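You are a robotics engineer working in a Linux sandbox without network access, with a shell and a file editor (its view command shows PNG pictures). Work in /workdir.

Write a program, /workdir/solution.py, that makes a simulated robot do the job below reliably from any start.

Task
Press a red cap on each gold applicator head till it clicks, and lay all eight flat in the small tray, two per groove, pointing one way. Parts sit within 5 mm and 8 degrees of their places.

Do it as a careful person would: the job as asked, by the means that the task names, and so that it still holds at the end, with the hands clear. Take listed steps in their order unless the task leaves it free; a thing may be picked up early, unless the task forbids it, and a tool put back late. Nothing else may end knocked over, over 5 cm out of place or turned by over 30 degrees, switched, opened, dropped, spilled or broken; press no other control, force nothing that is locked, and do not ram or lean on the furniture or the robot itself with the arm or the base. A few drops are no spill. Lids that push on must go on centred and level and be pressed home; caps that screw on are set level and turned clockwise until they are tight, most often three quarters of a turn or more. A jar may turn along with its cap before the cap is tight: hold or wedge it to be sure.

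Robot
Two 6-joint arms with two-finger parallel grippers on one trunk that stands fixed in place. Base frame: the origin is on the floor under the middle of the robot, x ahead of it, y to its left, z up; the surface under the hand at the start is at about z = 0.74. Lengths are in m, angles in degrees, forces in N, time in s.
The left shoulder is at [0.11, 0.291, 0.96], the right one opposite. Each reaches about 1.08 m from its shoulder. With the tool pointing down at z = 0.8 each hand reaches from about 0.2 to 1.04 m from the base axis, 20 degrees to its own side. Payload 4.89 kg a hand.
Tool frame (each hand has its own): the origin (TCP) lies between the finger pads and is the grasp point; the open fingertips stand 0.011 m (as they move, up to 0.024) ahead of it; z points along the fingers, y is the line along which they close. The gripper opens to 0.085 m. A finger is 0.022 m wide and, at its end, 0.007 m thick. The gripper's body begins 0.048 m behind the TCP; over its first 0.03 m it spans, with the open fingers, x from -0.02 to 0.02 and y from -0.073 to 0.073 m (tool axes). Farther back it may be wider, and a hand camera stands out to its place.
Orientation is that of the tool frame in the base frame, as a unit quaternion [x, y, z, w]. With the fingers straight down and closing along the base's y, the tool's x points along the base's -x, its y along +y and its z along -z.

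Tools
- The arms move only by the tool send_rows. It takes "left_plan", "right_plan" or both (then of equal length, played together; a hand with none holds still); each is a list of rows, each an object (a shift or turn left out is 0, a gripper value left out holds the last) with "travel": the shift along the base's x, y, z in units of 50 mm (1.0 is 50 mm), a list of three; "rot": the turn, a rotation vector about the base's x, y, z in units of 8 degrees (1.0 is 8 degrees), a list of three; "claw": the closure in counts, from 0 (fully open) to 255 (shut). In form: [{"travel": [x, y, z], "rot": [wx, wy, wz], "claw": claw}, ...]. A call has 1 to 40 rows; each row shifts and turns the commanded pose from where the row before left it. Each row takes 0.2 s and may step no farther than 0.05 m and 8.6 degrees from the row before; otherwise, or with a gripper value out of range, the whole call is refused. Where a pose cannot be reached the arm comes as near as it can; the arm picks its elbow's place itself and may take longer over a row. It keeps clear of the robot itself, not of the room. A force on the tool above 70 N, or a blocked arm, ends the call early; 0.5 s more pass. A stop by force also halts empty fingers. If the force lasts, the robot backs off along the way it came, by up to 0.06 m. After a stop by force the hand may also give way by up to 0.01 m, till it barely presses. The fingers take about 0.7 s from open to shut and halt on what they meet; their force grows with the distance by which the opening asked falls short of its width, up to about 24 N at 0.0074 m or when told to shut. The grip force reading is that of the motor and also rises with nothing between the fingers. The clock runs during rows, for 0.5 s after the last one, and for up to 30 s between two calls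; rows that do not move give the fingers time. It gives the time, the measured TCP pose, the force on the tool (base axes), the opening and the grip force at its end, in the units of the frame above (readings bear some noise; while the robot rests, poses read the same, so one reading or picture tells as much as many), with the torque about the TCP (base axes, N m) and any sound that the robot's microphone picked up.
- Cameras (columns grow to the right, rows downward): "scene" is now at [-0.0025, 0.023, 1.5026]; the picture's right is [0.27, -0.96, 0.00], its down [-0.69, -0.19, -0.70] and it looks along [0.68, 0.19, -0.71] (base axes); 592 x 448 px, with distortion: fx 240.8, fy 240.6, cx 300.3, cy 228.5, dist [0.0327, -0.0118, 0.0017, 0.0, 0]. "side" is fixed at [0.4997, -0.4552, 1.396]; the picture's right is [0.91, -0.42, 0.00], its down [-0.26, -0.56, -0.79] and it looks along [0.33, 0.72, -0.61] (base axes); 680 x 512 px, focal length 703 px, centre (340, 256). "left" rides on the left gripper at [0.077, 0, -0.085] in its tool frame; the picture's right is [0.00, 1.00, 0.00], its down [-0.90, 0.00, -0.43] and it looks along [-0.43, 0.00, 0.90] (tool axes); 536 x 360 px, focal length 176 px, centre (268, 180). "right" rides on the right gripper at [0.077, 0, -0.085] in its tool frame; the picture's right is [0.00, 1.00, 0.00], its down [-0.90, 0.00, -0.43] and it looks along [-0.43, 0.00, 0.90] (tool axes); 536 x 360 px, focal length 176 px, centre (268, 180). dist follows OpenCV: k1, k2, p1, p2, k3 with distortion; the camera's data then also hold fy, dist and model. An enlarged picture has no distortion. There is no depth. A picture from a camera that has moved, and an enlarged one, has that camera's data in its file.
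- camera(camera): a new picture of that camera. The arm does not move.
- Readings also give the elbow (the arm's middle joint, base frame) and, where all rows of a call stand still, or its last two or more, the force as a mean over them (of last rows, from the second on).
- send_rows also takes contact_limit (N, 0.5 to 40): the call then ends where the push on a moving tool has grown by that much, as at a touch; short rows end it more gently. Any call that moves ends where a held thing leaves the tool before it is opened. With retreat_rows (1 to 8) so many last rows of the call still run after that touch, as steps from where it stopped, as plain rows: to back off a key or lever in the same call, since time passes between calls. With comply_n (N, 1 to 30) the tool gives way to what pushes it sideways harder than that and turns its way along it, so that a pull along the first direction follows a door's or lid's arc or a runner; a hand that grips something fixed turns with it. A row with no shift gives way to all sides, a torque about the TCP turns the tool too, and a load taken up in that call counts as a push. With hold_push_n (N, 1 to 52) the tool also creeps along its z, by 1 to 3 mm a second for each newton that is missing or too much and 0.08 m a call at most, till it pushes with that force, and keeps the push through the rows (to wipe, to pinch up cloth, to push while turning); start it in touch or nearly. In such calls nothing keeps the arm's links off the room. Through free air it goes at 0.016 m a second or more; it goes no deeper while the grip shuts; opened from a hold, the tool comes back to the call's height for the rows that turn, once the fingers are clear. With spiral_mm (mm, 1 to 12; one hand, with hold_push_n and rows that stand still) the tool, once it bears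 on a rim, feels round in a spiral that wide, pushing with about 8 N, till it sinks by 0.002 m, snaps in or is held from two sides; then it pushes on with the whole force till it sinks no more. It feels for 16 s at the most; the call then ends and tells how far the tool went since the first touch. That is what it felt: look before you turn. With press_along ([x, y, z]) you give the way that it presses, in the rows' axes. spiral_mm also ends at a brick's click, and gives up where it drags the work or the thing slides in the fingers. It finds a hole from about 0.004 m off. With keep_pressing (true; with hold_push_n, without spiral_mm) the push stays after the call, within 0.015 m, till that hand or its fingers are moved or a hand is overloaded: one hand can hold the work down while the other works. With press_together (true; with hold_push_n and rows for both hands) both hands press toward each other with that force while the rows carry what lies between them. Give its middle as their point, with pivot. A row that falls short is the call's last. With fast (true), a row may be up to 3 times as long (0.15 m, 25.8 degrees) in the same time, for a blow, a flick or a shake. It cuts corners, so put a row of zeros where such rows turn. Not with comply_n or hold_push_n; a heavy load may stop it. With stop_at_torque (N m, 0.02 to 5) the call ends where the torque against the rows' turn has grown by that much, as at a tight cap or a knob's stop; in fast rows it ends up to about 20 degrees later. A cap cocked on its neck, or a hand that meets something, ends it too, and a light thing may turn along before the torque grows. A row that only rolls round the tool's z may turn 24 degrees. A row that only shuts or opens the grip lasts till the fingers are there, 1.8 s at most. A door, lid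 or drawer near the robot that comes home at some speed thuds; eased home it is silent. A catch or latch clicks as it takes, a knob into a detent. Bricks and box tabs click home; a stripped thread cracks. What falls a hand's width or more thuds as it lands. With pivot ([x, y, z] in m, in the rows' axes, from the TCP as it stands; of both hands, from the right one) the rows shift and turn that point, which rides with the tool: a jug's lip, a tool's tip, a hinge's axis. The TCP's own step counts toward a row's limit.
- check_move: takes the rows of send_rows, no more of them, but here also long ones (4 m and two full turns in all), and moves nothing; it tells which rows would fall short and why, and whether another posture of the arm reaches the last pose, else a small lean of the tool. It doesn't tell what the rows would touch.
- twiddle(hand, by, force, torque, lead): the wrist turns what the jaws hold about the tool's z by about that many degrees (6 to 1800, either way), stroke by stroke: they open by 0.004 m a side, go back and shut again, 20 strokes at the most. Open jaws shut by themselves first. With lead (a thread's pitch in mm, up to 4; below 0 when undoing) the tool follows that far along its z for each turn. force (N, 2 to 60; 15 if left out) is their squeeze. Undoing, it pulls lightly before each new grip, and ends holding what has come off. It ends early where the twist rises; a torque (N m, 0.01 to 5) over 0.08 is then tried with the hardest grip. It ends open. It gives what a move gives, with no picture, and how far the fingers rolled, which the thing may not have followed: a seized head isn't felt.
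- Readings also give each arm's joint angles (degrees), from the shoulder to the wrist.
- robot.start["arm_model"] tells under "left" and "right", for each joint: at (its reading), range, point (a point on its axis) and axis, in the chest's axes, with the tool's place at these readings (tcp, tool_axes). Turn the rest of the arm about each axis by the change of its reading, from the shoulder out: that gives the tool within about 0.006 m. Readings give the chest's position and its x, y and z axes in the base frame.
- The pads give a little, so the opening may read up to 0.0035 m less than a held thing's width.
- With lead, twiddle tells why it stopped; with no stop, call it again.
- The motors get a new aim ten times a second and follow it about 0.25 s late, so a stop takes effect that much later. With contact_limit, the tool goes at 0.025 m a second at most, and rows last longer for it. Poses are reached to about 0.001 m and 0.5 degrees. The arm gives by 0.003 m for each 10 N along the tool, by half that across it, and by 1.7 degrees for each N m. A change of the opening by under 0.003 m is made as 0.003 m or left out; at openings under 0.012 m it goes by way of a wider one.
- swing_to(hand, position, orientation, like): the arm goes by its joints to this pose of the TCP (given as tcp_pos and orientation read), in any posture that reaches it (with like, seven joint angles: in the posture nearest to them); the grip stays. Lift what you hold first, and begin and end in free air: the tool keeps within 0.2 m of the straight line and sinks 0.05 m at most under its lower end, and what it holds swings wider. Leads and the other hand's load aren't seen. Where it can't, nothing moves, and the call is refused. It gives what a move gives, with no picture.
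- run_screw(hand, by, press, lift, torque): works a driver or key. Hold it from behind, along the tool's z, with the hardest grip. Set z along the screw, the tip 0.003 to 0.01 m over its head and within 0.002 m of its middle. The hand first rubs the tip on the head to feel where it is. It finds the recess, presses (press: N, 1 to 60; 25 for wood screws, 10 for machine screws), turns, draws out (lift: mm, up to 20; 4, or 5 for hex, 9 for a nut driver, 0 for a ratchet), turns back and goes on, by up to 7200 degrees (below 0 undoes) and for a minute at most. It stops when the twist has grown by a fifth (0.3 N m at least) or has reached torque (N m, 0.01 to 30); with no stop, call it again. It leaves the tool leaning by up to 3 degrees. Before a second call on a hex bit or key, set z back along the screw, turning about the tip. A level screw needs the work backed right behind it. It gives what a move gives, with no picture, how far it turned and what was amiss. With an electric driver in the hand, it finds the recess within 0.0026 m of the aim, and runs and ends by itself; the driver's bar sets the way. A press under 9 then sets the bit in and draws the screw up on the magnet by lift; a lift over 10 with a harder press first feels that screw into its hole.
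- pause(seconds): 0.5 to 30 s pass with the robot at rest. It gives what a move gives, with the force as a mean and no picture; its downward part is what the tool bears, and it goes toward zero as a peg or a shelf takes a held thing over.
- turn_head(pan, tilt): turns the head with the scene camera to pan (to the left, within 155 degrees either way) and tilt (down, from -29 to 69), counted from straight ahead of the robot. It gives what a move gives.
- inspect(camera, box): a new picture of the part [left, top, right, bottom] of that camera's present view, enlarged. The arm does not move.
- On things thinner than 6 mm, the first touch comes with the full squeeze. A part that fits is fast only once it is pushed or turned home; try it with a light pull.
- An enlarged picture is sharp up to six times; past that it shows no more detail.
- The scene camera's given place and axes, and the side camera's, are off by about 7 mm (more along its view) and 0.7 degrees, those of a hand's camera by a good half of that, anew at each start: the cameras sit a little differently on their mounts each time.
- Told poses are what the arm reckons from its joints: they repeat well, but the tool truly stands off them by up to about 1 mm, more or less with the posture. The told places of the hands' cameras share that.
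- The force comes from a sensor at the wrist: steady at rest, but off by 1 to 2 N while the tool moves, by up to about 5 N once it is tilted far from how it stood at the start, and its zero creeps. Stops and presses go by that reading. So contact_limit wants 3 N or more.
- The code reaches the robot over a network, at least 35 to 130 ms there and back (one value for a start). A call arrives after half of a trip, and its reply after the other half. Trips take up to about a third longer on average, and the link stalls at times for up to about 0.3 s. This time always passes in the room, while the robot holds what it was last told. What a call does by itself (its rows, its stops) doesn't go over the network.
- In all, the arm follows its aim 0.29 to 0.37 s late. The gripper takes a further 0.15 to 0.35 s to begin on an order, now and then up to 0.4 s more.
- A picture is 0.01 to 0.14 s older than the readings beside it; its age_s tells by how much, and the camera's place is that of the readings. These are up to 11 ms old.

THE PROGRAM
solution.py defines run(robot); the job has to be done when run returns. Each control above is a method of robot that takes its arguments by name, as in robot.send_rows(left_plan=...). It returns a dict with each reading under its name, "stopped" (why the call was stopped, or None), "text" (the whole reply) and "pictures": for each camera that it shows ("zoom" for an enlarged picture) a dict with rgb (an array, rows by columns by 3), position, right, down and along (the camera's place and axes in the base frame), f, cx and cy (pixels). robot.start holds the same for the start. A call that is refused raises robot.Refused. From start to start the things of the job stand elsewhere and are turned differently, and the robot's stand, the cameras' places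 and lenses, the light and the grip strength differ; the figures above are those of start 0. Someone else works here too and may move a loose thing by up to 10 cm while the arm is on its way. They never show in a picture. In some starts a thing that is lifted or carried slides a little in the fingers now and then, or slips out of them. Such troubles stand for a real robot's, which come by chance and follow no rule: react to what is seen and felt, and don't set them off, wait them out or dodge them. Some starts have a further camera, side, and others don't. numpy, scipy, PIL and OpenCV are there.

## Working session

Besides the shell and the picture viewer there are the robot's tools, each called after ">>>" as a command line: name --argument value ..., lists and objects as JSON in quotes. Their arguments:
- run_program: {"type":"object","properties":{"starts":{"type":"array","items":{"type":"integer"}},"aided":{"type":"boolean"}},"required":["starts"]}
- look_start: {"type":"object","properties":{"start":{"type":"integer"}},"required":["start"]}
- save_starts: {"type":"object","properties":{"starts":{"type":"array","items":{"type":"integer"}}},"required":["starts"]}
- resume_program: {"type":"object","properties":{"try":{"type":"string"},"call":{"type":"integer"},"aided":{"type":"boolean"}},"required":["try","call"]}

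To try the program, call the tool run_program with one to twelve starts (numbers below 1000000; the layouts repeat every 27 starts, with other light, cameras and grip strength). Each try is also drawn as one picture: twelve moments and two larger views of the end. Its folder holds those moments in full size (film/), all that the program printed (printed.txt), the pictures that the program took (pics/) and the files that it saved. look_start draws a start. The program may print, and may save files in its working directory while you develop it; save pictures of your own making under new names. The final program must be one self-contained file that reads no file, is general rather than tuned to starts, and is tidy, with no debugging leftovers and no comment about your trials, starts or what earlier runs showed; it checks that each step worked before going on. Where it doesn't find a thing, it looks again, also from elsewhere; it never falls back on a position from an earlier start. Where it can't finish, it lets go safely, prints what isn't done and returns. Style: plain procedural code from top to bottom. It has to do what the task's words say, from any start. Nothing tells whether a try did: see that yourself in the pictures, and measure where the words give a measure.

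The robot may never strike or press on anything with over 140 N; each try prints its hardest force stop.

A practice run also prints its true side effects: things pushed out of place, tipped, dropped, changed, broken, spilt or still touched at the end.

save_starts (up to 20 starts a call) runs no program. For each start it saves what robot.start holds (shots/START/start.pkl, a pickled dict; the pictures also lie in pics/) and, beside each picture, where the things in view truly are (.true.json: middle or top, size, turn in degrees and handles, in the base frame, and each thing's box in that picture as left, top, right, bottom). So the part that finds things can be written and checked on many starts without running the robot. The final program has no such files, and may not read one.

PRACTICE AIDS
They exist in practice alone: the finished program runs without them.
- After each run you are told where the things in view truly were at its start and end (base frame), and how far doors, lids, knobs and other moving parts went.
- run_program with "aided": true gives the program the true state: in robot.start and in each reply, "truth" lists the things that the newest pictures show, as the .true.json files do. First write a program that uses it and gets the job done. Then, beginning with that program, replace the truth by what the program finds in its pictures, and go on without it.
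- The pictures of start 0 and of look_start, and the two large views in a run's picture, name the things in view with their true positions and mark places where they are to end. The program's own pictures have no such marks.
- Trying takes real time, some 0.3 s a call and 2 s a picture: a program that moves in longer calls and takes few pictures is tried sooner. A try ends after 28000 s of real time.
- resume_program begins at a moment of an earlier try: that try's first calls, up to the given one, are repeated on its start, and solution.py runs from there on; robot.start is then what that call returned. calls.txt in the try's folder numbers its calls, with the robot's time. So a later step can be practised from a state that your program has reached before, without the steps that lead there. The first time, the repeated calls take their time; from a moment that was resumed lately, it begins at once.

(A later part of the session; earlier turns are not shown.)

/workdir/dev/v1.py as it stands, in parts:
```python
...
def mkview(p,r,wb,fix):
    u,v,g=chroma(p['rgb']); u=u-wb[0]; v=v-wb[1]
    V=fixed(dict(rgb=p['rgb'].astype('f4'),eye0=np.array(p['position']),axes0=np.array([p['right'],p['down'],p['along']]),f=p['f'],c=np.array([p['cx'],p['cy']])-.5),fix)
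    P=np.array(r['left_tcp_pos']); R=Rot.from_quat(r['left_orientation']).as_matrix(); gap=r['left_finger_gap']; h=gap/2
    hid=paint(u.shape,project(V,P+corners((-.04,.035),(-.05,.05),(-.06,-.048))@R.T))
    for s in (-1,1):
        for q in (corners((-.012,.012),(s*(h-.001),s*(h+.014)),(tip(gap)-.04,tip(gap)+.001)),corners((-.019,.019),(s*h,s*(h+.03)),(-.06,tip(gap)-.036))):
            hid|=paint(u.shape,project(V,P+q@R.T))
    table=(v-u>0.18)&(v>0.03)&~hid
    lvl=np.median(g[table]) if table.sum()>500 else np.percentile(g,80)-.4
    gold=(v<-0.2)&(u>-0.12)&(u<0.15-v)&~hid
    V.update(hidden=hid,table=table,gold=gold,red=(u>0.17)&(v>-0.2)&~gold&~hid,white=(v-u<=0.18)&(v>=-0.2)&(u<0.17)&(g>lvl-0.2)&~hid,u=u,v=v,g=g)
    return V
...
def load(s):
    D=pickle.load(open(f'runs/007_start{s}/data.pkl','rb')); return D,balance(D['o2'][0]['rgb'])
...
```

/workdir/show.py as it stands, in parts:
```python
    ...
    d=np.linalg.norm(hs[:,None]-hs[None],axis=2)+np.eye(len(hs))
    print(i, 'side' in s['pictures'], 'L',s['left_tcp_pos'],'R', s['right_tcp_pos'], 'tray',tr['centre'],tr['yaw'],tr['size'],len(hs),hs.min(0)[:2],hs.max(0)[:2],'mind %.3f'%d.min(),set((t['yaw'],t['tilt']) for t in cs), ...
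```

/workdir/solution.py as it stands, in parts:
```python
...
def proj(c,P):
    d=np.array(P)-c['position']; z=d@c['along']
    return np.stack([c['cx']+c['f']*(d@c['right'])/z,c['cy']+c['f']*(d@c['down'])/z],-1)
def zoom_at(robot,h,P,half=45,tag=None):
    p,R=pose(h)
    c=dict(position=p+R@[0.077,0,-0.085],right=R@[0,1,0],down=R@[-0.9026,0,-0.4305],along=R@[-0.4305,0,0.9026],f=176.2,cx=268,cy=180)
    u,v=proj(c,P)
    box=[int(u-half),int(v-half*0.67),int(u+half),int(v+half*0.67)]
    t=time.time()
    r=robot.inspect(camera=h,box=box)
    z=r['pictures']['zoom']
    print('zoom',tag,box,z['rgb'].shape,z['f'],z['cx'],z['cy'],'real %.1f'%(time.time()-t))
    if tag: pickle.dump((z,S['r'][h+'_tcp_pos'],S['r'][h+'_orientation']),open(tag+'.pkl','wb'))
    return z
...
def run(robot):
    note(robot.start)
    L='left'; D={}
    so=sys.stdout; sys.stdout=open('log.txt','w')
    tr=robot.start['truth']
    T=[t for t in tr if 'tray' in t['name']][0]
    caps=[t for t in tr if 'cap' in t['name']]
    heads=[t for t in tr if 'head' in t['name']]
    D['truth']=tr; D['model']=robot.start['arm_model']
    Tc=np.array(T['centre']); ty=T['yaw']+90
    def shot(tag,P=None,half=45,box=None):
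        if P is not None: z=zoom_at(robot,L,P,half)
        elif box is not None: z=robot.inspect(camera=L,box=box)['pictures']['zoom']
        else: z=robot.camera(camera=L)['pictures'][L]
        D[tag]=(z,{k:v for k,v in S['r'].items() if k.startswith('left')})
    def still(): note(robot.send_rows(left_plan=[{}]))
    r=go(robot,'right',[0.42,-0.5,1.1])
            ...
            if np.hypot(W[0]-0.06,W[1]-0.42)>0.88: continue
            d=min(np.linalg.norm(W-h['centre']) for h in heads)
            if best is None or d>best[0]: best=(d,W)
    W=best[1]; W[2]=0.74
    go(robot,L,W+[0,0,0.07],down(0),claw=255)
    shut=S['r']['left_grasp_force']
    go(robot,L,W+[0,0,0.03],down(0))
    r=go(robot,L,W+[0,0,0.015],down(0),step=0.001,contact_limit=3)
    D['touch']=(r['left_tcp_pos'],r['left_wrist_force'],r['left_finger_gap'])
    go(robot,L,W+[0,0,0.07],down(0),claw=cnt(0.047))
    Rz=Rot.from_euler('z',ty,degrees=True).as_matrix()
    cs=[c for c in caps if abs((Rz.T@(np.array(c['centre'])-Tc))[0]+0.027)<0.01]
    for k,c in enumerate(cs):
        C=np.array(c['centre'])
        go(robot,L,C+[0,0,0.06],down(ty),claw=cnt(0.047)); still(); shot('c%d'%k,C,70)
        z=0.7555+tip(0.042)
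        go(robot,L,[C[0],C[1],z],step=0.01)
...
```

View /workdir/a.png

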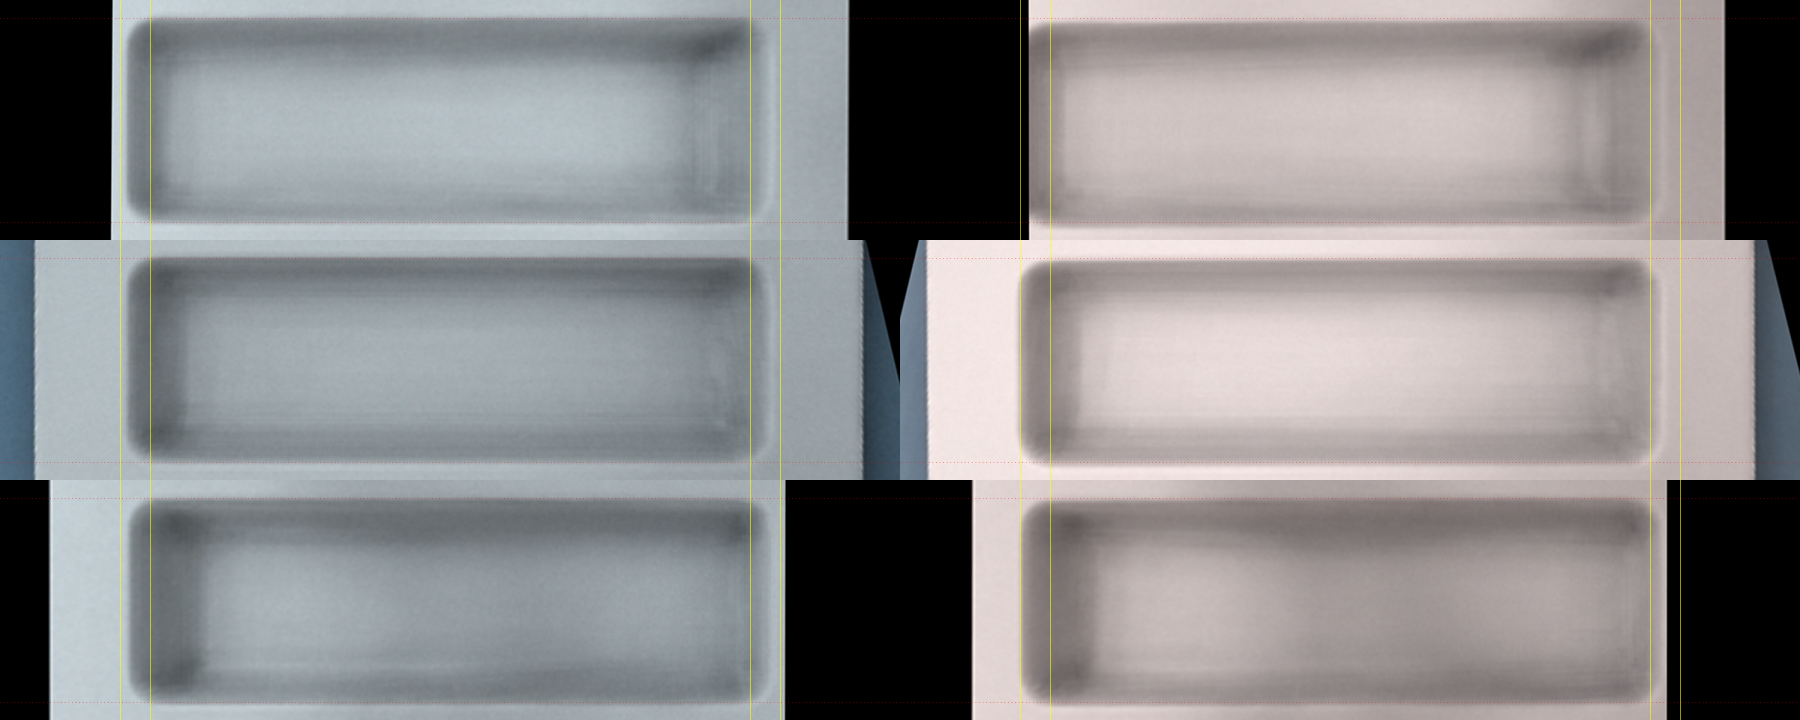

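```bash
cd /workdir; cat > dev/main.py <<'EOF'
"""Press a red cap on each of eight gold heads and lay them in the grooved tray.

The left arm does the work, guided by its hand camera. For each part it lifts a cap
out of its groove onto the table, slides a head into it, squeezes the two end to end
till they click, and lays them in an emptied groove. Every step is checked; after a
hitch the table is surveyed anew and the work goes on from what is seen.

Lengths are in m and angles in degrees; outline errors are in mm. Poses are 4x4
matrices. A part's frame sits in its middle, with x toward the tip or closed end,
y across its width and z through its thickness.
"""
import itertools
from types import SimpleNamespace

import cv2
import numpy as np
from scipy import ndimage
from scipy.optimize import least_squares, linear_sum_assignment
from scipy.spatial.transform import Rotation

COUNT = 8
LENGTH = {'head': 0.044, 'cap': 0.042, 'pair': 0.050}
WIDTH, THICKNESS = 0.031, 0.018
TRAY_HALF, TRAY_HEIGHT, GROOVE_FLOOR = np.array([0.1135, 0.0705]), 0.014, 0.003
GROOVES, SLOT = np.array([-0.081, -0.027, 0.027, 0.081]), 0.0263
OPEN = 0.0853
CELL = 0.004
GRID = np.stack(np.meshgrid(np.arange(0.1, 1.4, CELL), np.arange(-0.6, 1.1, CELL), indexing='ij'), -1)
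ON_PLANE, IN_HAND, ANY_WAY = [0, 1, 5], [0, 2, 4], [0, 1, 2, 3, 4, 5]
GOOD_FIT, POOR_FIT = 0.6, 1.1
MAX_STEPS, MAX_HITCHES = 160, 40


# ---------------------------------------------------------------- geometry

def frame(rotation=np.eye(3), position=(0, 0, 0)):
    pose = np.eye(4)
    pose[:3, :3], pose[:3, 3] = rotation, position
    return pose


def shift(x=0.0, y=0.0, z=0.0):
    return frame(position=(x, y, z))


def spin(vector):
    return frame(cv2.Rodrigues(np.radians(np.asarray(vector, float)))[0])


def turn(x=0.0, y=0.0, z=0.0):
    return spin((x, y, z))


def turn_between(first, second):
    return Rotation.from_matrix(second[:3, :3] @ first[:3, :3].T).as_rotvec(degrees=True)


def apply(pose, points):
    return np.asarray(points) @ pose[:3, :3].T + pose[:3, 3]


def inv(pose):
    return frame(pose[:3, :3].T, -pose[:3, 3] @ pose[:3, :3])


def norm(vector):
    return np.linalg.norm(vector, axis=-1)


def wrap(angle, period=360):
    return (angle + period / 2) % period - period / 2


def yaw_of(pose):
    return np.degrees(np.arctan2(pose[1, 0], pose[0, 0]))


def lean_of(tool):
    """The turn that takes a tool pointing straight down to this tool's slant."""
    axis = np.array([tool[1, 2], -tool[0, 2], 0])
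    return axis / max(norm(axis), 1e-9) * np.degrees(np.arccos(np.clip(-tool[2, 2], -1, 1)))


def pointing_down(position, yaw, pitch=0.0):
    return shift(*position) @ turn(z=yaw) @ turn(y=180 + pitch)


def corners(*ranges):
    return np.array(list(itertools.product(*ranges)), float)


def cells(points):
    index = np.round((np.asarray(points)[..., :2] - GRID[0, 0]) / CELL).astype(int)
    return tuple(np.moveaxis(np.clip(index, 0, np.array(GRID.shape[:2]) - 1), -1, 0))


# ---------------------------------------------------------------- shapes

def ovals(sections, power):
    """Points round oval sections, each given as (place, width, thickness) in mm."""
    angle = np.radians(np.arange(0, 360, 15))
    y, z = (np.sign(c) * np.abs(c) ** (2 / power) / 2 for c in (np.cos(angle), np.sin(angle)))
    return np.concatenate([np.c_[np.full(len(y), x), w * y, t * z] for x, w, t in sections]) / 1000


def tray_rim(inset, height):
    angle = np.radians([0, 30, 60, 90])
    arc = TRAY_HALF - 0.007 + (0.007 - inset) * np.c_[np.cos(angle), np.sin(angle)]
    return np.concatenate([np.c_[arc * signs, np.full(4, height)] for signs in corners((-1, 1), (-1, 1))])


CAP = ovals([(-x, 30, 17) for x in (0, 14, 28, 42)], 2.6)
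COLLAR = ovals([(0, 31, 18), (7.7, 31, 18)], 2.2)
NECK = ovals([(7.7, 27.3, 15.6), (13, 27.3, 15.6), (16, 25.5, 13.9)], 2.2)
TIP = ovals([(16, 19.6, 11.5), (23, 20.7, 12.1), (29.3, 20, 11.7), (34.5, 18, 10.5), (38.7, 14.8, 8.7),
             (41.5, 11, 6.5), (43.2, 6.9, 4), (44, 0, 0)], 2)
TRAY = np.r_[tray_rim(0, 0), tray_rim(0.0008, 0.0124)]


def new_part(kind, pose, out=0.0):
    """A head, a cap, the tray, or a pair whose head stands `out` short of home."""
    return SimpleNamespace(kind=kind, pose=pose, out=out, error=np.inf, mouth_known=False, clicked=False)


def length(part):
    return LENGTH[part.kind] + part.out


def pieces(part):
    """The part's convex pieces in the base frame, by colour."""
    if part.kind == 'tray':
        return {'white': [apply(part.pose, TRAY)]}
    base, end = (part.pose @ shift(sign * length(part) / 2) for sign in (-1, 1))
    found = {}
    if part.kind != 'head':
        found['red'] = [apply(end, CAP)]
    if part.kind != 'cap':
        found['gold'] = [apply(base, COLLAR), apply(base, NECK)]
    if part.kind == 'head':
        found['white'] = [apply(base, TIP)]
    return found


def points_of(part):
    return np.concatenate([piece for group in pieces(part).values() for piece in group])


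def lying(kind):
    """How a part lies on a level surface; a bare head rests on its collar and tip."""
    return shift(z=0.0068) @ turn(y=8.7) if kind == 'head' else shift(z=THICKNESS / 2)


def fingertip(gap):
    """How far the fingertips stand ahead of the TCP at this opening."""
    return np.sqrt(0.05715 ** 2 - (gap / 2 - 0.0055) ** 2) - 0.033


def tip_corners(gap, widest=None):
    half = (widest or gap) / 2 + 0.007
    return corners((-0.011, 0.011), (-half, -gap / 2, gap / 2, half), [fingertip(gap)])


def hand_boxes(gap):
    """Fingertips, fingers, links, body and camera as boxes in the tool frame."""
    half, tip = gap / 2, fingertip(gap)
    return np.array([[(-0.011, -half - 0.007, tip - 0.006), (0.011, half + 0.007, tip)],
                     [(-0.011, -half - 0.013, tip - 0.038), (0.011, half + 0.013, tip - 0.006)],
                     [(-0.020, -half - 0.032, -0.060), (0.020, half + 0.032, tip - 0.038)],
                     [(-0.045, -0.073, -0.200), (0.045, 0.073, -0.060)],
                     [(0.045, -0.030, -0.125), (0.105, 0.030, -0.065)]])


HAND = np.concatenate([corners(*box.T) for box in hand_boxes(0.06)])


# ---------------------------------------------------------------- where things lie

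def over_tray(job, points, margin=0.0):
    return (np.abs(apply(inv(job.tray.pose), points)[..., :2]) < TRAY_HALF + margin).all(-1)


def groove_of(job, part):
    return int(np.argmin(np.abs(GROOVES - (inv(job.tray.pose) @ part.pose)[0, 3])))


def slot_pose(job, groove, along):
    """A finished part in a groove, its gold end toward the tray's left."""
    return job.tray.pose @ shift(GROOVES[groove], along, GROOVE_FLOOR) @ turn(z=-90) @ lying('pair')


def state_of(job, part):
    """'table' or 'groove' where it lies flat there, 'placed' when done, else 'astray'."""
    local = inv(job.tray.pose) @ part.pose @ inv(lying(part.kind))
    x, y, z = local[:3, 3]
    if local[2, 2] < np.cos(np.radians(7)):
        return 'astray'
    if not over_tray(job, part.pose[:3, 3]):
        return 'table' if abs(z) < 0.003 else 'astray'
    if (np.abs(GROOVES - x).min() > 0.0045 or abs(y) > 0.037 or abs(z - GROOVE_FLOOR) > 0.003
            or abs(wrap(yaw_of(local) + 90, 180)) > 7 or part.kind == 'head'):
        return 'astray'
    done = part.kind == 'pair' and abs(abs(y) - SLOT) < 0.0035 and abs(wrap(yaw_of(local) + 90)) < 7
    return 'placed' if done else 'groove'


def free_space(job, skipped):
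    """For each cell of the table, the distance to the nearest thing or edge."""
    free = job.bare.astype(np.uint8)
    for part in job.parts + [job.tray]:
        if not any(part is other for other in skipped):
            cv2.fillConvexPoly(free, cv2.convexHull(np.c_[cells(points_of(part))[::-1]].astype(np.int32)), 0)
    return cv2.distanceTransform(free, cv2.DIST_L2, 5) * CELL


def lane_width(space, places, yaw):
    """The free half-width along the lane that capping a head there takes up."""
    along = np.outer([-0.06, -0.03, 0, 0.025], turn(z=yaw)[:2, 0])
    return space[cells(np.asarray(places)[..., None, :2] + along)].min(-1)


def obstacles(job, part):
    """Points on the low things round a part."""
    found = [points_of(other) for other in job.parts if other is not part] + [job.clutter]
    if not over_tray(job, part.pose[:3, 3], 0.005):
        top = corners(*(np.linspace(-half, half, 40) for half in TRAY_HALF), [TRAY_HEIGHT])
        found.append(apply(job.tray.pose, top))
    found = np.concatenate(found)
    return found[norm(found[:, :2] - part.pose[:2, 3]) < 0.12]


def clearance(tool, gap, points):
    """How far the hand stays from these points; below zero where it would hit one."""
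    boxes = hand_boxes(gap)
    local = apply(inv(tool), points)[:, None]
    beyond = np.maximum(boxes[:, 0] - local, local - boxes[:, 1])
    return (norm(np.maximum(beyond, 0)) + np.minimum(beyond.max(-1), 0)).min(initial=1.0)


def arm_posture(job, tool):
    """The forearm's end and the roll of the last joint for a pose of the tool."""
    wrist = tool[:3, 3] - 0.242 * tool[:3, 2]
    offset = wrist[:2] - job.shoulder[:2]
    heading = np.arctan2(offset[1], offset[0]) + np.arcsin(min(1.0, 0.134 / norm(offset)))
    side = np.array([-np.sin(heading), np.cos(heading), 0])
    link = np.cross(tool[:3, 2], side)
    link /= norm(link)
    return wrist - 0.1 * link + 0.127 * side, np.degrees(np.arctan2(-link @ tool[:3, 1], -link @ tool[:3, 0]))


def room(job, tool):
    """What is left to the arm's limits, the wall and tall things; below zero it won't do."""
    forearm, roll = arm_posture(job, tool)
    reach = norm(forearm - job.shoulder)
    hand = apply(tool, HAND)
    height = hand[:, 2] - job.table
    normal, wall = job.wall
    tall = np.where(height < 0.31, 0.2 * height + job.to_tall[cells(hand)], 1.0)
    return min(0.814 - reach, reach - 0.17, (169 - abs(roll)) * 0.003, wall - forearm[:2] @ normal - 0.072,
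               wall - (hand[:, :2] @ normal).max() - 0.015, tall.min() - 0.012, height[-8:].min() - 0.03)


# ---------------------------------------------------------------- moving

def tool_pose(job):
    return frame(Rotation.from_quat(job.reading['left_orientation']).as_matrix(), job.reading['left_tcp_pos'])


def finger_gap(job):
    return job.reading['left_finger_gap']


def claw_for(gap):
    return float(np.clip((OPEN - gap) / 0.000333, 0, 255))


def rows_between(start, goal, step):
    offset, angle = goal[:3, 3] - start[:3, 3], turn_between(start, goal)
    count = max(1, int(np.ceil(max(norm(offset) / step, norm(angle) / 8.3))))
    return [{'travel': (offset / count / 0.05).tolist(), 'rot': (angle / count / 8).tolist()} for _ in range(count)]


def send(job, rows, **options):
    """Play rows; True if they ended at a touch that contact_limit asked to stop for."""
    for first in range(0, len(rows), 40):
        job.reading = job.robot.send_rows(left_plan=rows[first:first + 40], **options)
        stopped = job.reading['stopped']
        if job.held and finger_gap(job) < job.held.asked + 0.001:
            job.held = None
            raise RuntimeError('the part slipped out of the fingers')
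        if stopped and (not options or 'left the tool' in stopped or 'blocked' in stopped):
            raise RuntimeError(stopped)
        if stopped:
            return True
    return False


def set_gap(job, gap):
    send(job, [{'claw': claw_for(gap)}])


def raised(job, tool, gap, straight_up=False):
    """The pose drawn back till fingers and load clear everything low on the table."""
    top = max([job.table + 0.028] + [points_of(part)[:, 2].max() for part in job.parts]) + 0.007
    lowest = apply(tool, tip_corners(gap))[:, 2].min()
    if job.held:
        lowest = min(lowest, points_of(carried(job, tool))[:, 2].min())
    way = np.array([0, 0, 1.0]) if straight_up else -tool[:3, 2]
    return shift(*way * max(0.0, top - lowest) / way[2]) @ tool


def sweep(job, start, goal):
    """Poses from start to goal, turning the way round that the last joint allows."""
    leans = lean_of(start), lean_of(goal)
    level = [inv(spin(lean)) @ pose for lean, pose in zip(leans, (start, goal))]
    roll = arm_posture(job, goal)[1] - arm_posture(job, start)[1]
    yaw = roll + wrap(yaw_of(level[1]) - yaw_of(level[0]) - roll)
    offset = goal[:3, 3] - start[:3, 3]
    count = max(1, int(np.ceil(max(norm(offset) / 0.04, np.hypot(yaw, norm(leans[1] - leans[0])) / 8))))
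    return [frame((spin(leans[0] + part * (leans[1] - leans[0])) @ turn(z=part * yaw) @ level[0])[:3, :3],
                  start[:3, 3] + part * offset) for part in np.arange(1, count + 1) / count]


def travel(job, goal, gap=None):
    """Rise clear, then go to a pose by a way that keeps off the wall and tall things."""
    here = tool_pose(job)
    clear = raised(job, here, finger_gap(job), straight_up=job.held is not None)
    rows = rows_between(here, clear, 0.01) if clear[2, 3] > here[2, 3] + 0.001 else []
    paths = [sweep(job, clear, goal)]
    if min(room(job, pose) for pose in paths[0]) < min(0.0, room(job, clear), room(job, goal)):
        hub = np.r_[(job.tray.pose[:2, 3] * 4 + job.shoulder[:2]) / 5, max(clear[2, 3], goal[2, 3]) + 0.02]
        stops = [clear, frame(clear[:3, :3], hub), frame(goal[:3, :3], hub), goal]
        paths.append([pose for pair in zip(stops, stops[1:]) for pose in sweep(job, *pair)])
    path = [clear] + max(paths, key=lambda poses: min(room(job, pose) for pose in poses))
    onward = [row for pair in zip(path, path[1:]) for row in rows_between(*pair, 0.045)] + [{}]
    if gap is not None:
        onward[0]['claw'] = claw_for(gap)
    send(job, rows + onward)
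    if norm(tool_pose(job)[:3, 3] - goal[:3, 3]) > 0.004:
        send(job, rows_between(tool_pose(job), goal, 0.02) + [{}])
    if norm(tool_pose(job)[:3, 3] - goal[:3, 3]) > 0.008:
        raise RuntimeError('the arm did not get to its pose')


def descend(job, goal, slow=0.005):
    """Line up, then go down gently till there or a touch; returns how much is missing."""
    here = tool_pose(job)
    way = np.array([0, 0, 1.0]) if job.held else -goal[:3, 2]
    above = shift(*way * max(slow, (here[2, 3] - goal[2, 3]) / way[2])) @ goal
    near = shift(*way * slow) @ goal
    rows = rows_between(here, above, 0.005) + rows_between(above, near, 0.004) + rows_between(near, goal, 0.0012)
    if not send(job, rows + [{}], contact_limit=4):
        return 0.0
    missing = max(1e-6, tool_pose(job)[2, 3] - goal[2, 3])
    send(job, [{'travel': [0, 0, 0.0006 / 0.05]}, {}])
    return missing


def within_room(job, pose):
    """The pose, drawn toward the space before the shoulder as far as it has to be."""
    home = np.r_[job.shoulder[:2] + (0.45, -0.2), pose[2, 3]]
    options = [shift(*(home - pose[:3, 3]) * part) @ pose for part in np.arange(0, 1, 0.04)]
    return next((option for option in options if room(job, option) > 0.008), None)


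# ---------------------------------------------------------------- seeing

def chroma(rgb):
    logs = np.log(cv2.GaussianBlur(rgb.astype(np.float32), (0, 0), 0.7) + 4)
    return logs[..., 0] - logs[..., 1], logs[..., 2] - logs[..., 1], logs[..., 1]


def camera_of(picture, mount):
    """A picture's camera, corrected by the mount's error (mm and degrees, camera axes)."""
    told = frame(np.c_[picture['right'], picture['down'], picture['along']], picture['position'])
    return SimpleNamespace(pose=told @ shift(*mount[:3] / 1000) @ spin(mount[3:]), f=picture['f'],
                           centre=np.array([picture['cx'], picture['cy']]) - 0.5)


def project(camera, points):
    local = (points - camera.pose[:3, 3]) @ camera.pose[:3, :3]
    return camera.centre + camera.f * local[..., :2] / np.maximum(local[..., 2:], 0.005)


def on_level(camera, pixels, height):
    rays = np.insert((pixels - camera.centre) / camera.f, 2, 1, axis=-1) @ camera.pose[:3, :3].T
    return camera.pose[:3, 3] + rays * (height - camera.pose[2, 3]) / np.minimum(rays[..., 2:], -0.05)


def pixel_size(camera, point):
    return (point - camera.pose[:3, 3]) @ camera.pose[:3, 2] / camera.f


def sample(image, pixels):
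    flat = cv2.remap(image.astype(np.float32), pixels.reshape(len(pixels), -1, 2).astype(np.float32), None,
                     cv2.INTER_LINEAR)
    return flat.reshape(pixels.shape[:-1] + image.shape[2:])


def grown(mask, radius):
    return cv2.distanceTransform((~mask).astype(np.uint8), cv2.DIST_L2, 3) <= radius


def silhouette(view, points):
    mask = np.zeros(view.rgb.shape[:2], np.uint8)
    pixels = np.clip(np.round(project(view.camera, points)), -5000, 5000).astype(np.int32)
    return cv2.fillConvexPoly(mask, cv2.convexHull(pixels), 1) > 0


def look(job, points=None, border=0.0):
    """A picture enlarged round some points, with its pixels sorted by colour."""
    tool, gap = tool_pose(job), finger_gap(job)
    size = np.array(job.lens_size)
    low, high = np.zeros(2), size
    if points is not None:
        camera = SimpleNamespace(**dict(vars(job.lens), pose=tool @ job.lens.pose))
        pixels = np.clip(project(camera, points), 0, size)
        needed = np.ptp(pixels, axis=0) + 2 * border / pixel_size(camera, points.mean(0))
        extent = size * np.clip((needed / size).max(), 1 / 6, 1)
        low = np.clip((pixels.min(0) + pixels.max(0) - extent) / 2, 0, size - extent)
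        high = low + extent
    picture = job.robot.inspect(camera='left', box=[int(v) for v in np.r_[low, high]])['pictures']['zoom']
    view = SimpleNamespace(picture=picture, rgb=picture['rgb'], camera=camera_of(picture, job.mount))

    view.hidden = silhouette(view, apply(tool, corners((-0.04, 0.035), (-0.05, 0.05), (-0.06, -0.048))))
    half, tip = gap / 2, fingertip(gap)
    for side in (-1, 1):
        finger = corners((-0.012, 0.012), (side * (half - 0.001), side * (half + 0.014)), (tip - 0.04, tip + 0.001))
        link = corners((-0.019, 0.019), (side * half, side * (half + 0.03)), (-0.06, tip - 0.036))
        view.hidden |= silhouette(view, apply(tool, finger)) | silhouette(view, apply(tool, link))
    view.hidden[:2] = view.hidden[-2:] = view.hidden[:, :2] = view.hidden[:, -2:] = True

    u, v, light = chroma(view.rgb)
    if job.cast is None:
        blue = (v - u > 0.22) & (v > 0.04)
        if blue.sum() < 2000:
            raise RuntimeError('the table is not in sight')
        job.cast = np.median(u[blue]) + 0.215, np.median(v[blue]) - 0.135
    u, v, shown = u - job.cast[0], v - job.cast[1], ~view.hidden
    view.table = (v - u > 0.18) & (v > 0.03) & shown
    level = np.median(light[view.table]) if view.table.sum() > 500 else np.percentile(light, 80) - 0.4
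    gold = (v < -0.2) & (u > -0.12) & (u < 0.15 - v)
    white = (v - u <= 0.18) & (v >= -0.2) & (u < 0.17) & (light > level - 0.2)
    view.masks = {colour: ndimage.binary_opening(mask & shown, np.ones((3, 3))) for colour, mask in
                  (('gold', gold), ('red', (u > 0.17) & (v > -0.2) & ~gold), ('white', white))}
    return view


def outline(view, mask, beyond, convex):
    """Points on a mask's edge where `beyond` lies outside it, to a part of a pixel."""
    found = [np.zeros((0, 2))]
    contours = cv2.findContours(mask.astype(np.uint8), cv2.RETR_EXTERNAL, cv2.CHAIN_APPROX_NONE)[0]
    stride = max(1, sum(map(len, contours)) // 120)
    for contour in (c[:, 0].astype(float) for c in contours if len(c) >= 12):
        along = np.roll(contour, -3, 0) - np.roll(contour, 3, 0)
        normal = np.c_[-along[:, 1], along[:, 0]] / np.maximum(norm(along), 1e-6)[:, None]
        contour, normal = contour[::stride], normal[::stride]
        profile = sample(view.rgb, contour[:, None] + np.linspace(-3, 4, 15)[:, None] * normal[:, None])
        profile -= profile[:, -1:]
        inside = np.clip((profile * profile[:, :1]).sum(2) / ((profile[:, :1] ** 2).sum(2) + 1), 0, 1)
        edge = contour + (inside.sum(1, keepdims=True) / 2 - 3.25) * normal
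        found.append(edge[sample(beyond, contour + 3 * normal) > 0.5])
    found = np.concatenate(found)
    if convex and len(found) > 3:
        found = found[outside_hull(found, found) > -1 - 0.02 * np.sqrt(mask.sum())]
    return found


def outside_hull(pixels, hull_of):
    hull = hull_of[cv2.convexHull(hull_of.astype(np.float32), returnPoints=False)[:, 0]]
    edges = np.roll(hull, -1, 0) - hull
    normals = np.c_[edges[:, 1], -edges[:, 0]] / np.maximum(norm(edges), 1e-9)[:, None]
    return (pixels @ normals.T - (hull @ normals.T).max(0)).max(1)


def trace(view, masks):
    """The free edges of a part's patches of colour, or None where too little shows."""
    covered = view.hidden | view.masks['red'] | view.masks['gold'] | masks.get('white', False)
    edges = {colour: outline(view, mask, ~(covered | view.masks[colour]), colour == 'red')
             for colour, mask in masks.items()}
    if any(len(points) < 6 for colour, points in edges.items() if colour != 'white'):
        return None
    edges = {colour: points for colour, points in edges.items() if len(points)}
    middle = np.argwhere(np.any([masks[colour] for colour in edges], axis=0)).mean(0)[::-1]
    return SimpleNamespace(camera=view.camera, edges=edges, middle=middle)


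def patch_at(mask, region, reach):
    """The patch that overlaps a region most, with its splinters, cut off beyond reach."""
    labels, count = ndimage.label(mask)
    near = grown(region, reach)
    overlap, inside, total = (np.bincount(labels[m], minlength=count + 1) for m in (region, near, mask))
    chosen = (inside > 0.9 * total) & (overlap > 0.5 * total)
    score = overlap + 0.1 * inside
    score[0] = 0
    chosen[score.argmax()], chosen[0] = True, False
    return chosen[labels] & near


def off_tray(job, view):
    return ~grown(silhouette(view, points_of(job.tray)), 0.003 / pixel_size(view.camera, job.tray.pose[:3, 3]))


def sight_of(job, view, part, slack):
    """The edges that belong to a part which lies within slack of its pose."""
    reach = slack / pixel_size(view.camera, part.pose[:3, 3])
    if part.kind == 'tray':
        patch = patch_at(view.masks['white'], silhouette(view, points_of(part)), reach)
        edges = outline(view, patch, view.table, False)
        return SimpleNamespace(camera=view.camera, edges={'white': edges}) if len(edges) >= 25 else None
    masks = dict(view.masks, white=view.masks['white'] & off_tray(job, view))
    return trace(view, {colour: patch_at(masks[colour], silhouette(view, np.concatenate(group)), reach)
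                        for colour, group in pieces(part).items()})


def misfits(sights, part):
    """How far each seen edge point lies outside the part's outline, in mm."""
    shapes = pieces(part)
    return np.concatenate([
        np.min([outside_hull(points, project(sight.camera, piece)) for piece in shapes[colour]], axis=0)
        * 1000 * pixel_size(sight.camera, part.pose[:3, 3])
        for sight in sights for colour, points in sight.edges.items()])


def error_of(sights, part):
    return np.minimum(np.abs(misfits(sights, part)), 2.5).mean()


def solve(residuals, count):
    """Robust least squares from zero, for unknowns in mm and degrees."""
    return least_squares(lambda x: residuals(x - 1), np.ones(count), loss='soft_l1', f_scale=0.3,
                         diff_step=1e-2, xtol=1e-3, ftol=1e-4, max_nfev=40).x - 1


def nudged(part, change, axes=np.eye(3)):
    """A copy of the part, shifted, turned and drawn out by seven numbers."""
    pose = frame(spin(axes @ change[3:6])[:3, :3] @ part.pose[:3, :3], part.pose[:3, 3] + axes @ change[:3] / 1000)
    return new_part(part.kind, pose, part.out + change[6] / 1000)


def fit(sights, part, freedoms, axes=np.eye(3)):
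    """The part moved, in the given freedoms alone, onto its seen edges."""
    spread = np.eye(7)[freedoms + [6] * (part.kind == 'pair' and not part.clicked)]
    change = solve(lambda x: np.r_[misfits(sights, nudged(part, x @ spread, axes)), 0.03 * x], len(spread))
    result = nudged(part, change @ spread, axes)
    result.out = max(result.out, 0.0)
    result.error = error_of(sights, result)
    return result


def refit(job, view, part, slack):
    """Follow a part on its surface from a rough pose; None where it doesn't show."""
    for reach in (slack, 0.003):
        sight = sight_of(job, view, part, reach)
        if sight is None:
            return None
        part = fit([sight], part, ON_PLANE)
    return part


def recognise(job, sights, kind):
    """The likeliest pose of a part among the ways it can lie or stand."""
    first = sights[0]
    place = on_level(first.camera, first.middle, job.table + 0.012)
    levels = [0.0] * (not over_tray(job, place, -0.01)) + [GROOVE_FLOOR, TRAY_HEIGHT] * int(over_tray(job, place, 0.01))
    ends = (-90, 90) if kind == 'pair' else (-90,)
    postures = [lying(kind)] + [shift(z=LENGTH[kind] / 2) @ turn(y=end) for end in ends]
    trials = []
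    for level, posture in itertools.product(levels, postures):
        guesses = []
        for yaw in range(0, 180 if kind == 'cap' else 360, 20):
            guess = new_part(kind, shift(z=job.table + level) @ turn(z=yaw) @ posture)
            shown = np.concatenate([piece for colour in first.edges for piece in pieces(guess)[colour]])
            middle = (shown.min(0) + shown.max(0)) / 2
            guess.pose = shift(*on_level(first.camera, first.middle, middle[2]) - middle) @ guess.pose
            guesses.append((np.abs(misfits(sights, guess)).mean(), yaw, guess))
        trials += [(error, len(trials) + rank, guess) for rank, (error, _, guess) in enumerate(sorted(guesses)[:2])]
    freedoms = ANY_WAY if len(sights) > 1 else ON_PLANE
    fits = [fit(sights, guess, freedoms) for _, _, guess in sorted(trials)[:5 * len(sights)]]
    return min(fits, key=lambda part: part.error + 0.2 * (len(sights) == 1 and state_of(job, part) == 'astray'))


def find_tray(job, view):
    """The white slab of the tray's size in a picture, or None."""
    found = []
    whole = ndimage.binary_fill_holes(view.masks['white'])
    for contour in cv2.findContours(whole.astype(np.uint8), cv2.RETR_EXTERNAL, cv2.CHAIN_APPROX_NONE)[0]:
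        rim = on_level(view.camera, contour[:, 0].astype(float), job.table + 0.012)[:, :2]
        centre, size, yaw = cv2.minAreaRect(rim.astype(np.float32))
        if np.abs(np.sort(size)[::-1] / TRAY_HALF / 2 - 1).max() < 0.35:
            before = yaw_of(job.tray.pose) if job.tray else 0.0
            yaw = before + wrap(yaw + 90 * (size[0] < size[1]) - before, 180)
            found.append(refit(job, view, new_part('tray', shift(*centre, job.table) @ turn(z=yaw)), 0.04))
    return min((tray for tray in found if tray and tray.error < 2), key=lambda tray: tray.error, default=None)


def patches(job, view, colour, ground):
    """The patches of one colour that have a part's size and lie on the table or tray."""
    labels, count = ndimage.label(view.masks[colour])
    found = []
    for label in range(1, count + 1):
        mask = labels == label
        pixels = np.argwhere(mask)[:, ::-1].astype(float)
        size = pixel_size(view.camera, on_level(view.camera, pixels.mean(0), job.table + 0.012))
        area = len(pixels) * size ** 2 * 1e6
        if not (60 < area < 1100 if colour == 'gold' else 220 < area < 4200):
            continue
        around = grown(mask, 0.014 / size) & ~(view.hidden | view.masks['red'] | view.masks['gold'])
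        if ground[around].sum() < 0.4 * around.sum() or np.ptp(pixels, axis=0).max() * size > 0.06 + area * 2e-5:
            continue
        longest = (pixels - pixels.mean(0)) @ np.linalg.eigh(np.cov(pixels.T))[1][:, 1]
        for share in np.array_split(pixels[np.argsort(longest)].astype(int), max(1, int(area / 1300 + 0.35))):
            mask = np.zeros_like(mask)
            mask[share[:, 1], share[:, 0]] = True
            found.append(SimpleNamespace(mask=mask, size=size, whole=not (grown(mask, 0.01 / size) & view.hidden).any(),
                                         place=on_level(view.camera, share.mean(0), job.table + 0.012)))
    return found


def find_parts(job, view):
    """Add the heads, caps and pairs that a picture shows whole to those known."""
    def identify(kind, **found):
        masks = {colour: patch.mask for colour, patch in found.items()}
        if kind == 'head':
            masks['white'] = patch_at(view.masks['white'] & beside, grown(masks['gold'], 4), 0.03 / found['gold'].size)
        sight = trace(view, masks)
        return recognise(job, [sight], kind) if sight else new_part(kind, np.eye(4))

    def unknown(patch):
        return all(norm(points_of(part)[:, :2] - patch.place[:2]).min() > 0.009 for part in known)

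    beside, known = off_tray(job, view), list(job.parts)
    golds, reds = ([p for p in patches(job, view, colour, view.table | ~beside) if unknown(p)]
                   for colour in ('gold', 'red'))
    apart = np.array([[norm(gold.place - red.place) for red in reds] for gold in golds]).reshape(len(golds), len(reds))
    mates = {g: r for g, r in zip(*linear_sum_assignment(np.where(apart < 0.05, apart, 1.0))) if apart[g, r] < 0.05}
    groups = [(gold, reds[mates[g]] if g in mates else None) for g, gold in enumerate(golds)]
    for gold, red in groups + [(None, red) for r, red in enumerate(reds) if r not in mates.values()]:
        if not all(patch.whole for patch in (gold, red) if patch):
            continue
        parts = ([identify('head', gold=gold)] if gold else []) + ([identify('cap', red=red)] if red else [])
        if gold and red:
            pair = identify('pair', gold=gold, red=red)
            if pair.out < 0.027 and pair.error < np.mean([part.error for part in parts]) + 0.25:
                parts = [pair]
        job.parts += [part for part in parts if part.error < 1.6]


def map_table(job, views):
    """Chart the bare table, low and tall things on it, and the wall along its left edge."""
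    level = np.dstack([GRID, np.full(GRID.shape[:2], job.table)])
    bare = np.zeros(GRID.shape[:2], bool)
    for view in views:
        mask = view.table.copy()
        for part in job.parts + [job.tray]:
            mask |= grown(silhouette(view, points_of(part)), 0.007 / pixel_size(view.camera, part.pose[:3, 3]))
        bare |= sample(mask & ~view.hidden, project(view.camera, level)) > 0.5
    labels = ndimage.label(ndimage.binary_opening(ndimage.binary_closing(bare, np.ones((3, 3))), np.ones((3, 3))))[0]
    bare = labels == np.bincount(labels[labels > 0]).argmax()
    top = ndimage.binary_fill_holes(bare)
    behind_front = np.maximum.accumulate(top, axis=0)
    tall = np.maximum.accumulate(ndimage.binary_opening(behind_front & ~top, np.ones((9, 9))), axis=0)
    job.to_tall = (ndimage.distance_transform_edt(~tall) - ndimage.distance_transform_edt(tall)) * CELL
    job.bare = bare & ndimage.binary_erosion(top, iterations=8)
    low = GRID[top & ~bare]
    job.clutter = np.c_[low, np.full(len(low), job.table + 0.028)]
    hull = cv2.convexHull(GRID[top].astype(np.float32))[:, 0]
    edges = np.roll(hull, -1, 0) - hull
    left = np.argmax(-edges[:, 0] - 2 * np.abs(edges[:, 1]))
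    normal = np.array([edges[left, 1], -edges[left, 0]]) / norm(edges[left])
    job.wall = normal, normal @ hull[left]


def seek_tray(job):
    """Look for the tray from high up, from one place after another."""
    ahead = job.shoulder[:2] + (0.44, -0.2)
    for offset, pitch in (((0, 0), 0), ((0.1, 0), -20), ((0, -0.25), -10), ((-0.12, 0), 10)):
        goal = pointing_down((*ahead + offset, job.table + 0.4), 0, pitch)
        here = tool_pose(job)
        path = [here, shift(z=max(0.0, job.table + 0.32 - here[2, 3])) @ here]
        path += sweep(job, path[-1], goal)
        rows = [row for pair in zip(path, path[1:]) for row in rows_between(*pair, 0.045)]
        send(job, rows + [{'claw': 0}, {}])
        view = look(job)
        tray = find_tray(job, view)
        if tray:
            job.tray = tray
            return view
    raise RuntimeError('the tray was not found')


def survey(job, wide=False):
    """Find the tray and all parts anew, and chart the table."""
    def view_from(x, y, pitch):
        goal = within_room(job, pointing_down(job.tray.pose[:3, 3] + (x, y, 0.33), 90, pitch))
        if goal is not None:
            travel(job, goal, OPEN)
        rim = job.tray.pose[:3, 3] + corners((x - 0.34, x + 0.34), [y], [0])
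        picture_middle = apply(tool_pose(job), corners([0.03], [0], [0.3]))
        return look(job, np.r_[rim, picture_middle, apply(tool_pose(job), [[0.2, 0, 0.3]])])

    views = [view_from(0, 0.04, 0)]
    tray = find_tray(job, views[0])
    if tray is None:
        seek_tray(job)
    if tray is None or norm(tray.pose[:3, 3] - job.tray.pose[:3, 3]) > 0.04:
        job.tray = tray or job.tray
        views = [view_from(0, 0.04, 0)]
    close = look(job, points_of(tray or job.tray), 0.04)
    job.tray = find_tray(job, close) or tray or job.tray
    places = [(0, 0.27, -15), (0, -0.25, 0)] + [(-0.15, -0.45, 0), (0.15, 0.15, 0), (0.15, -0.15, 0)] * wide
    views += [view_from(*place) for place in places]
    job.parts = []
    for view in [close] + views:
        find_parts(job, view)
    for part in job.parts:
        if part.kind == 'cap' and part.pose[2, 2] > 0.9 and part.pose[:3, 0] @ job.tray.pose[:3, 1] > 0:
            part.pose = part.pose @ turn(z=180)
    map_table(job, views)


def feel_table(job):
    """Touch a bare spot with shut fingers to learn the table's height."""
    space = np.minimum(free_space(job, []), 0.06) - 0.05 * norm(GRID - job.tray.pose[:2, 3])
    for cell in np.argsort(-space, axis=None)[:4000:10]:
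        touch = pointing_down((*GRID.reshape(-1, 2)[cell], job.table + fingertip(0)), 0)
        if room(job, touch) > 0.02:
            travel(job, shift(z=0.04) @ touch, 0.0)
            missing = descend(job, shift(z=-0.008) @ touch, slow=0.014)
            if not 0 < missing < 0.013:
                break
            job.table += missing - 0.008
            job.tray.pose[2, 3] = job.table
            return
    raise RuntimeError('the table was not felt where it should be')


def calibrate(job):
    """Find how the camera truly sits on the hand from several views of the tray."""
    def residuals(x):
        tray = nudged(job.tray, x[6:] @ np.eye(7)[ON_PLANE])
        for view, sight in seen:
            sight.camera = camera_of(view.picture, x[:6])
        return np.r_[misfits([sight for _, sight in seen], tray), x[3:6]]

    seen = []
    for yaw, pitch, height in ((0, 0, 0.09), (0, 20, 0.14), (-90, -15, 0.10), (-140, 0, 0.08), (-70, 10, 0.20),
                               (90, 20, 0.09), (135, 0, 0.08), (90, -12, 0.16)):
        goal = within_room(job, pointing_down(job.tray.pose[:3, 3] + (0, 0, height), yaw, pitch))
        if goal is not None:
            travel(job, goal, OPEN)
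            view = look(job, points_of(job.tray), 0.02)
            seen.append((view, sight_of(job, view, job.tray, 0.03)))
    seen = [(view, sight) for view, sight in seen if sight]
    if len(seen) < 6:
        raise RuntimeError('the tray did not show in enough views')
    best = np.zeros(9)
    for _ in range(2):
        best = best + solve(lambda x: residuals(best + x), 9)
    residuals(best)
    tray = nudged(job.tray, best[6:] @ np.eye(7)[ON_PLANE])
    if max(error_of([sight], tray) for _, sight in seen) > GOOD_FIT:
        raise RuntimeError('the views of the tray disagree')
    job.mount, job.tray = best[:6], tray


def follow_tray(job):
    """Measure the tray again from close by; what lies in it moves along."""
    tray = refit(job, look(job, points_of(job.tray), 0.015), job.tray, 0.015)
    if tray is None or tray.error > GOOD_FIT or norm(points_of(tray) - points_of(job.tray)).max() > 0.012:
        raise RuntimeError('the tray is not where it was')
    for part in job.parts:
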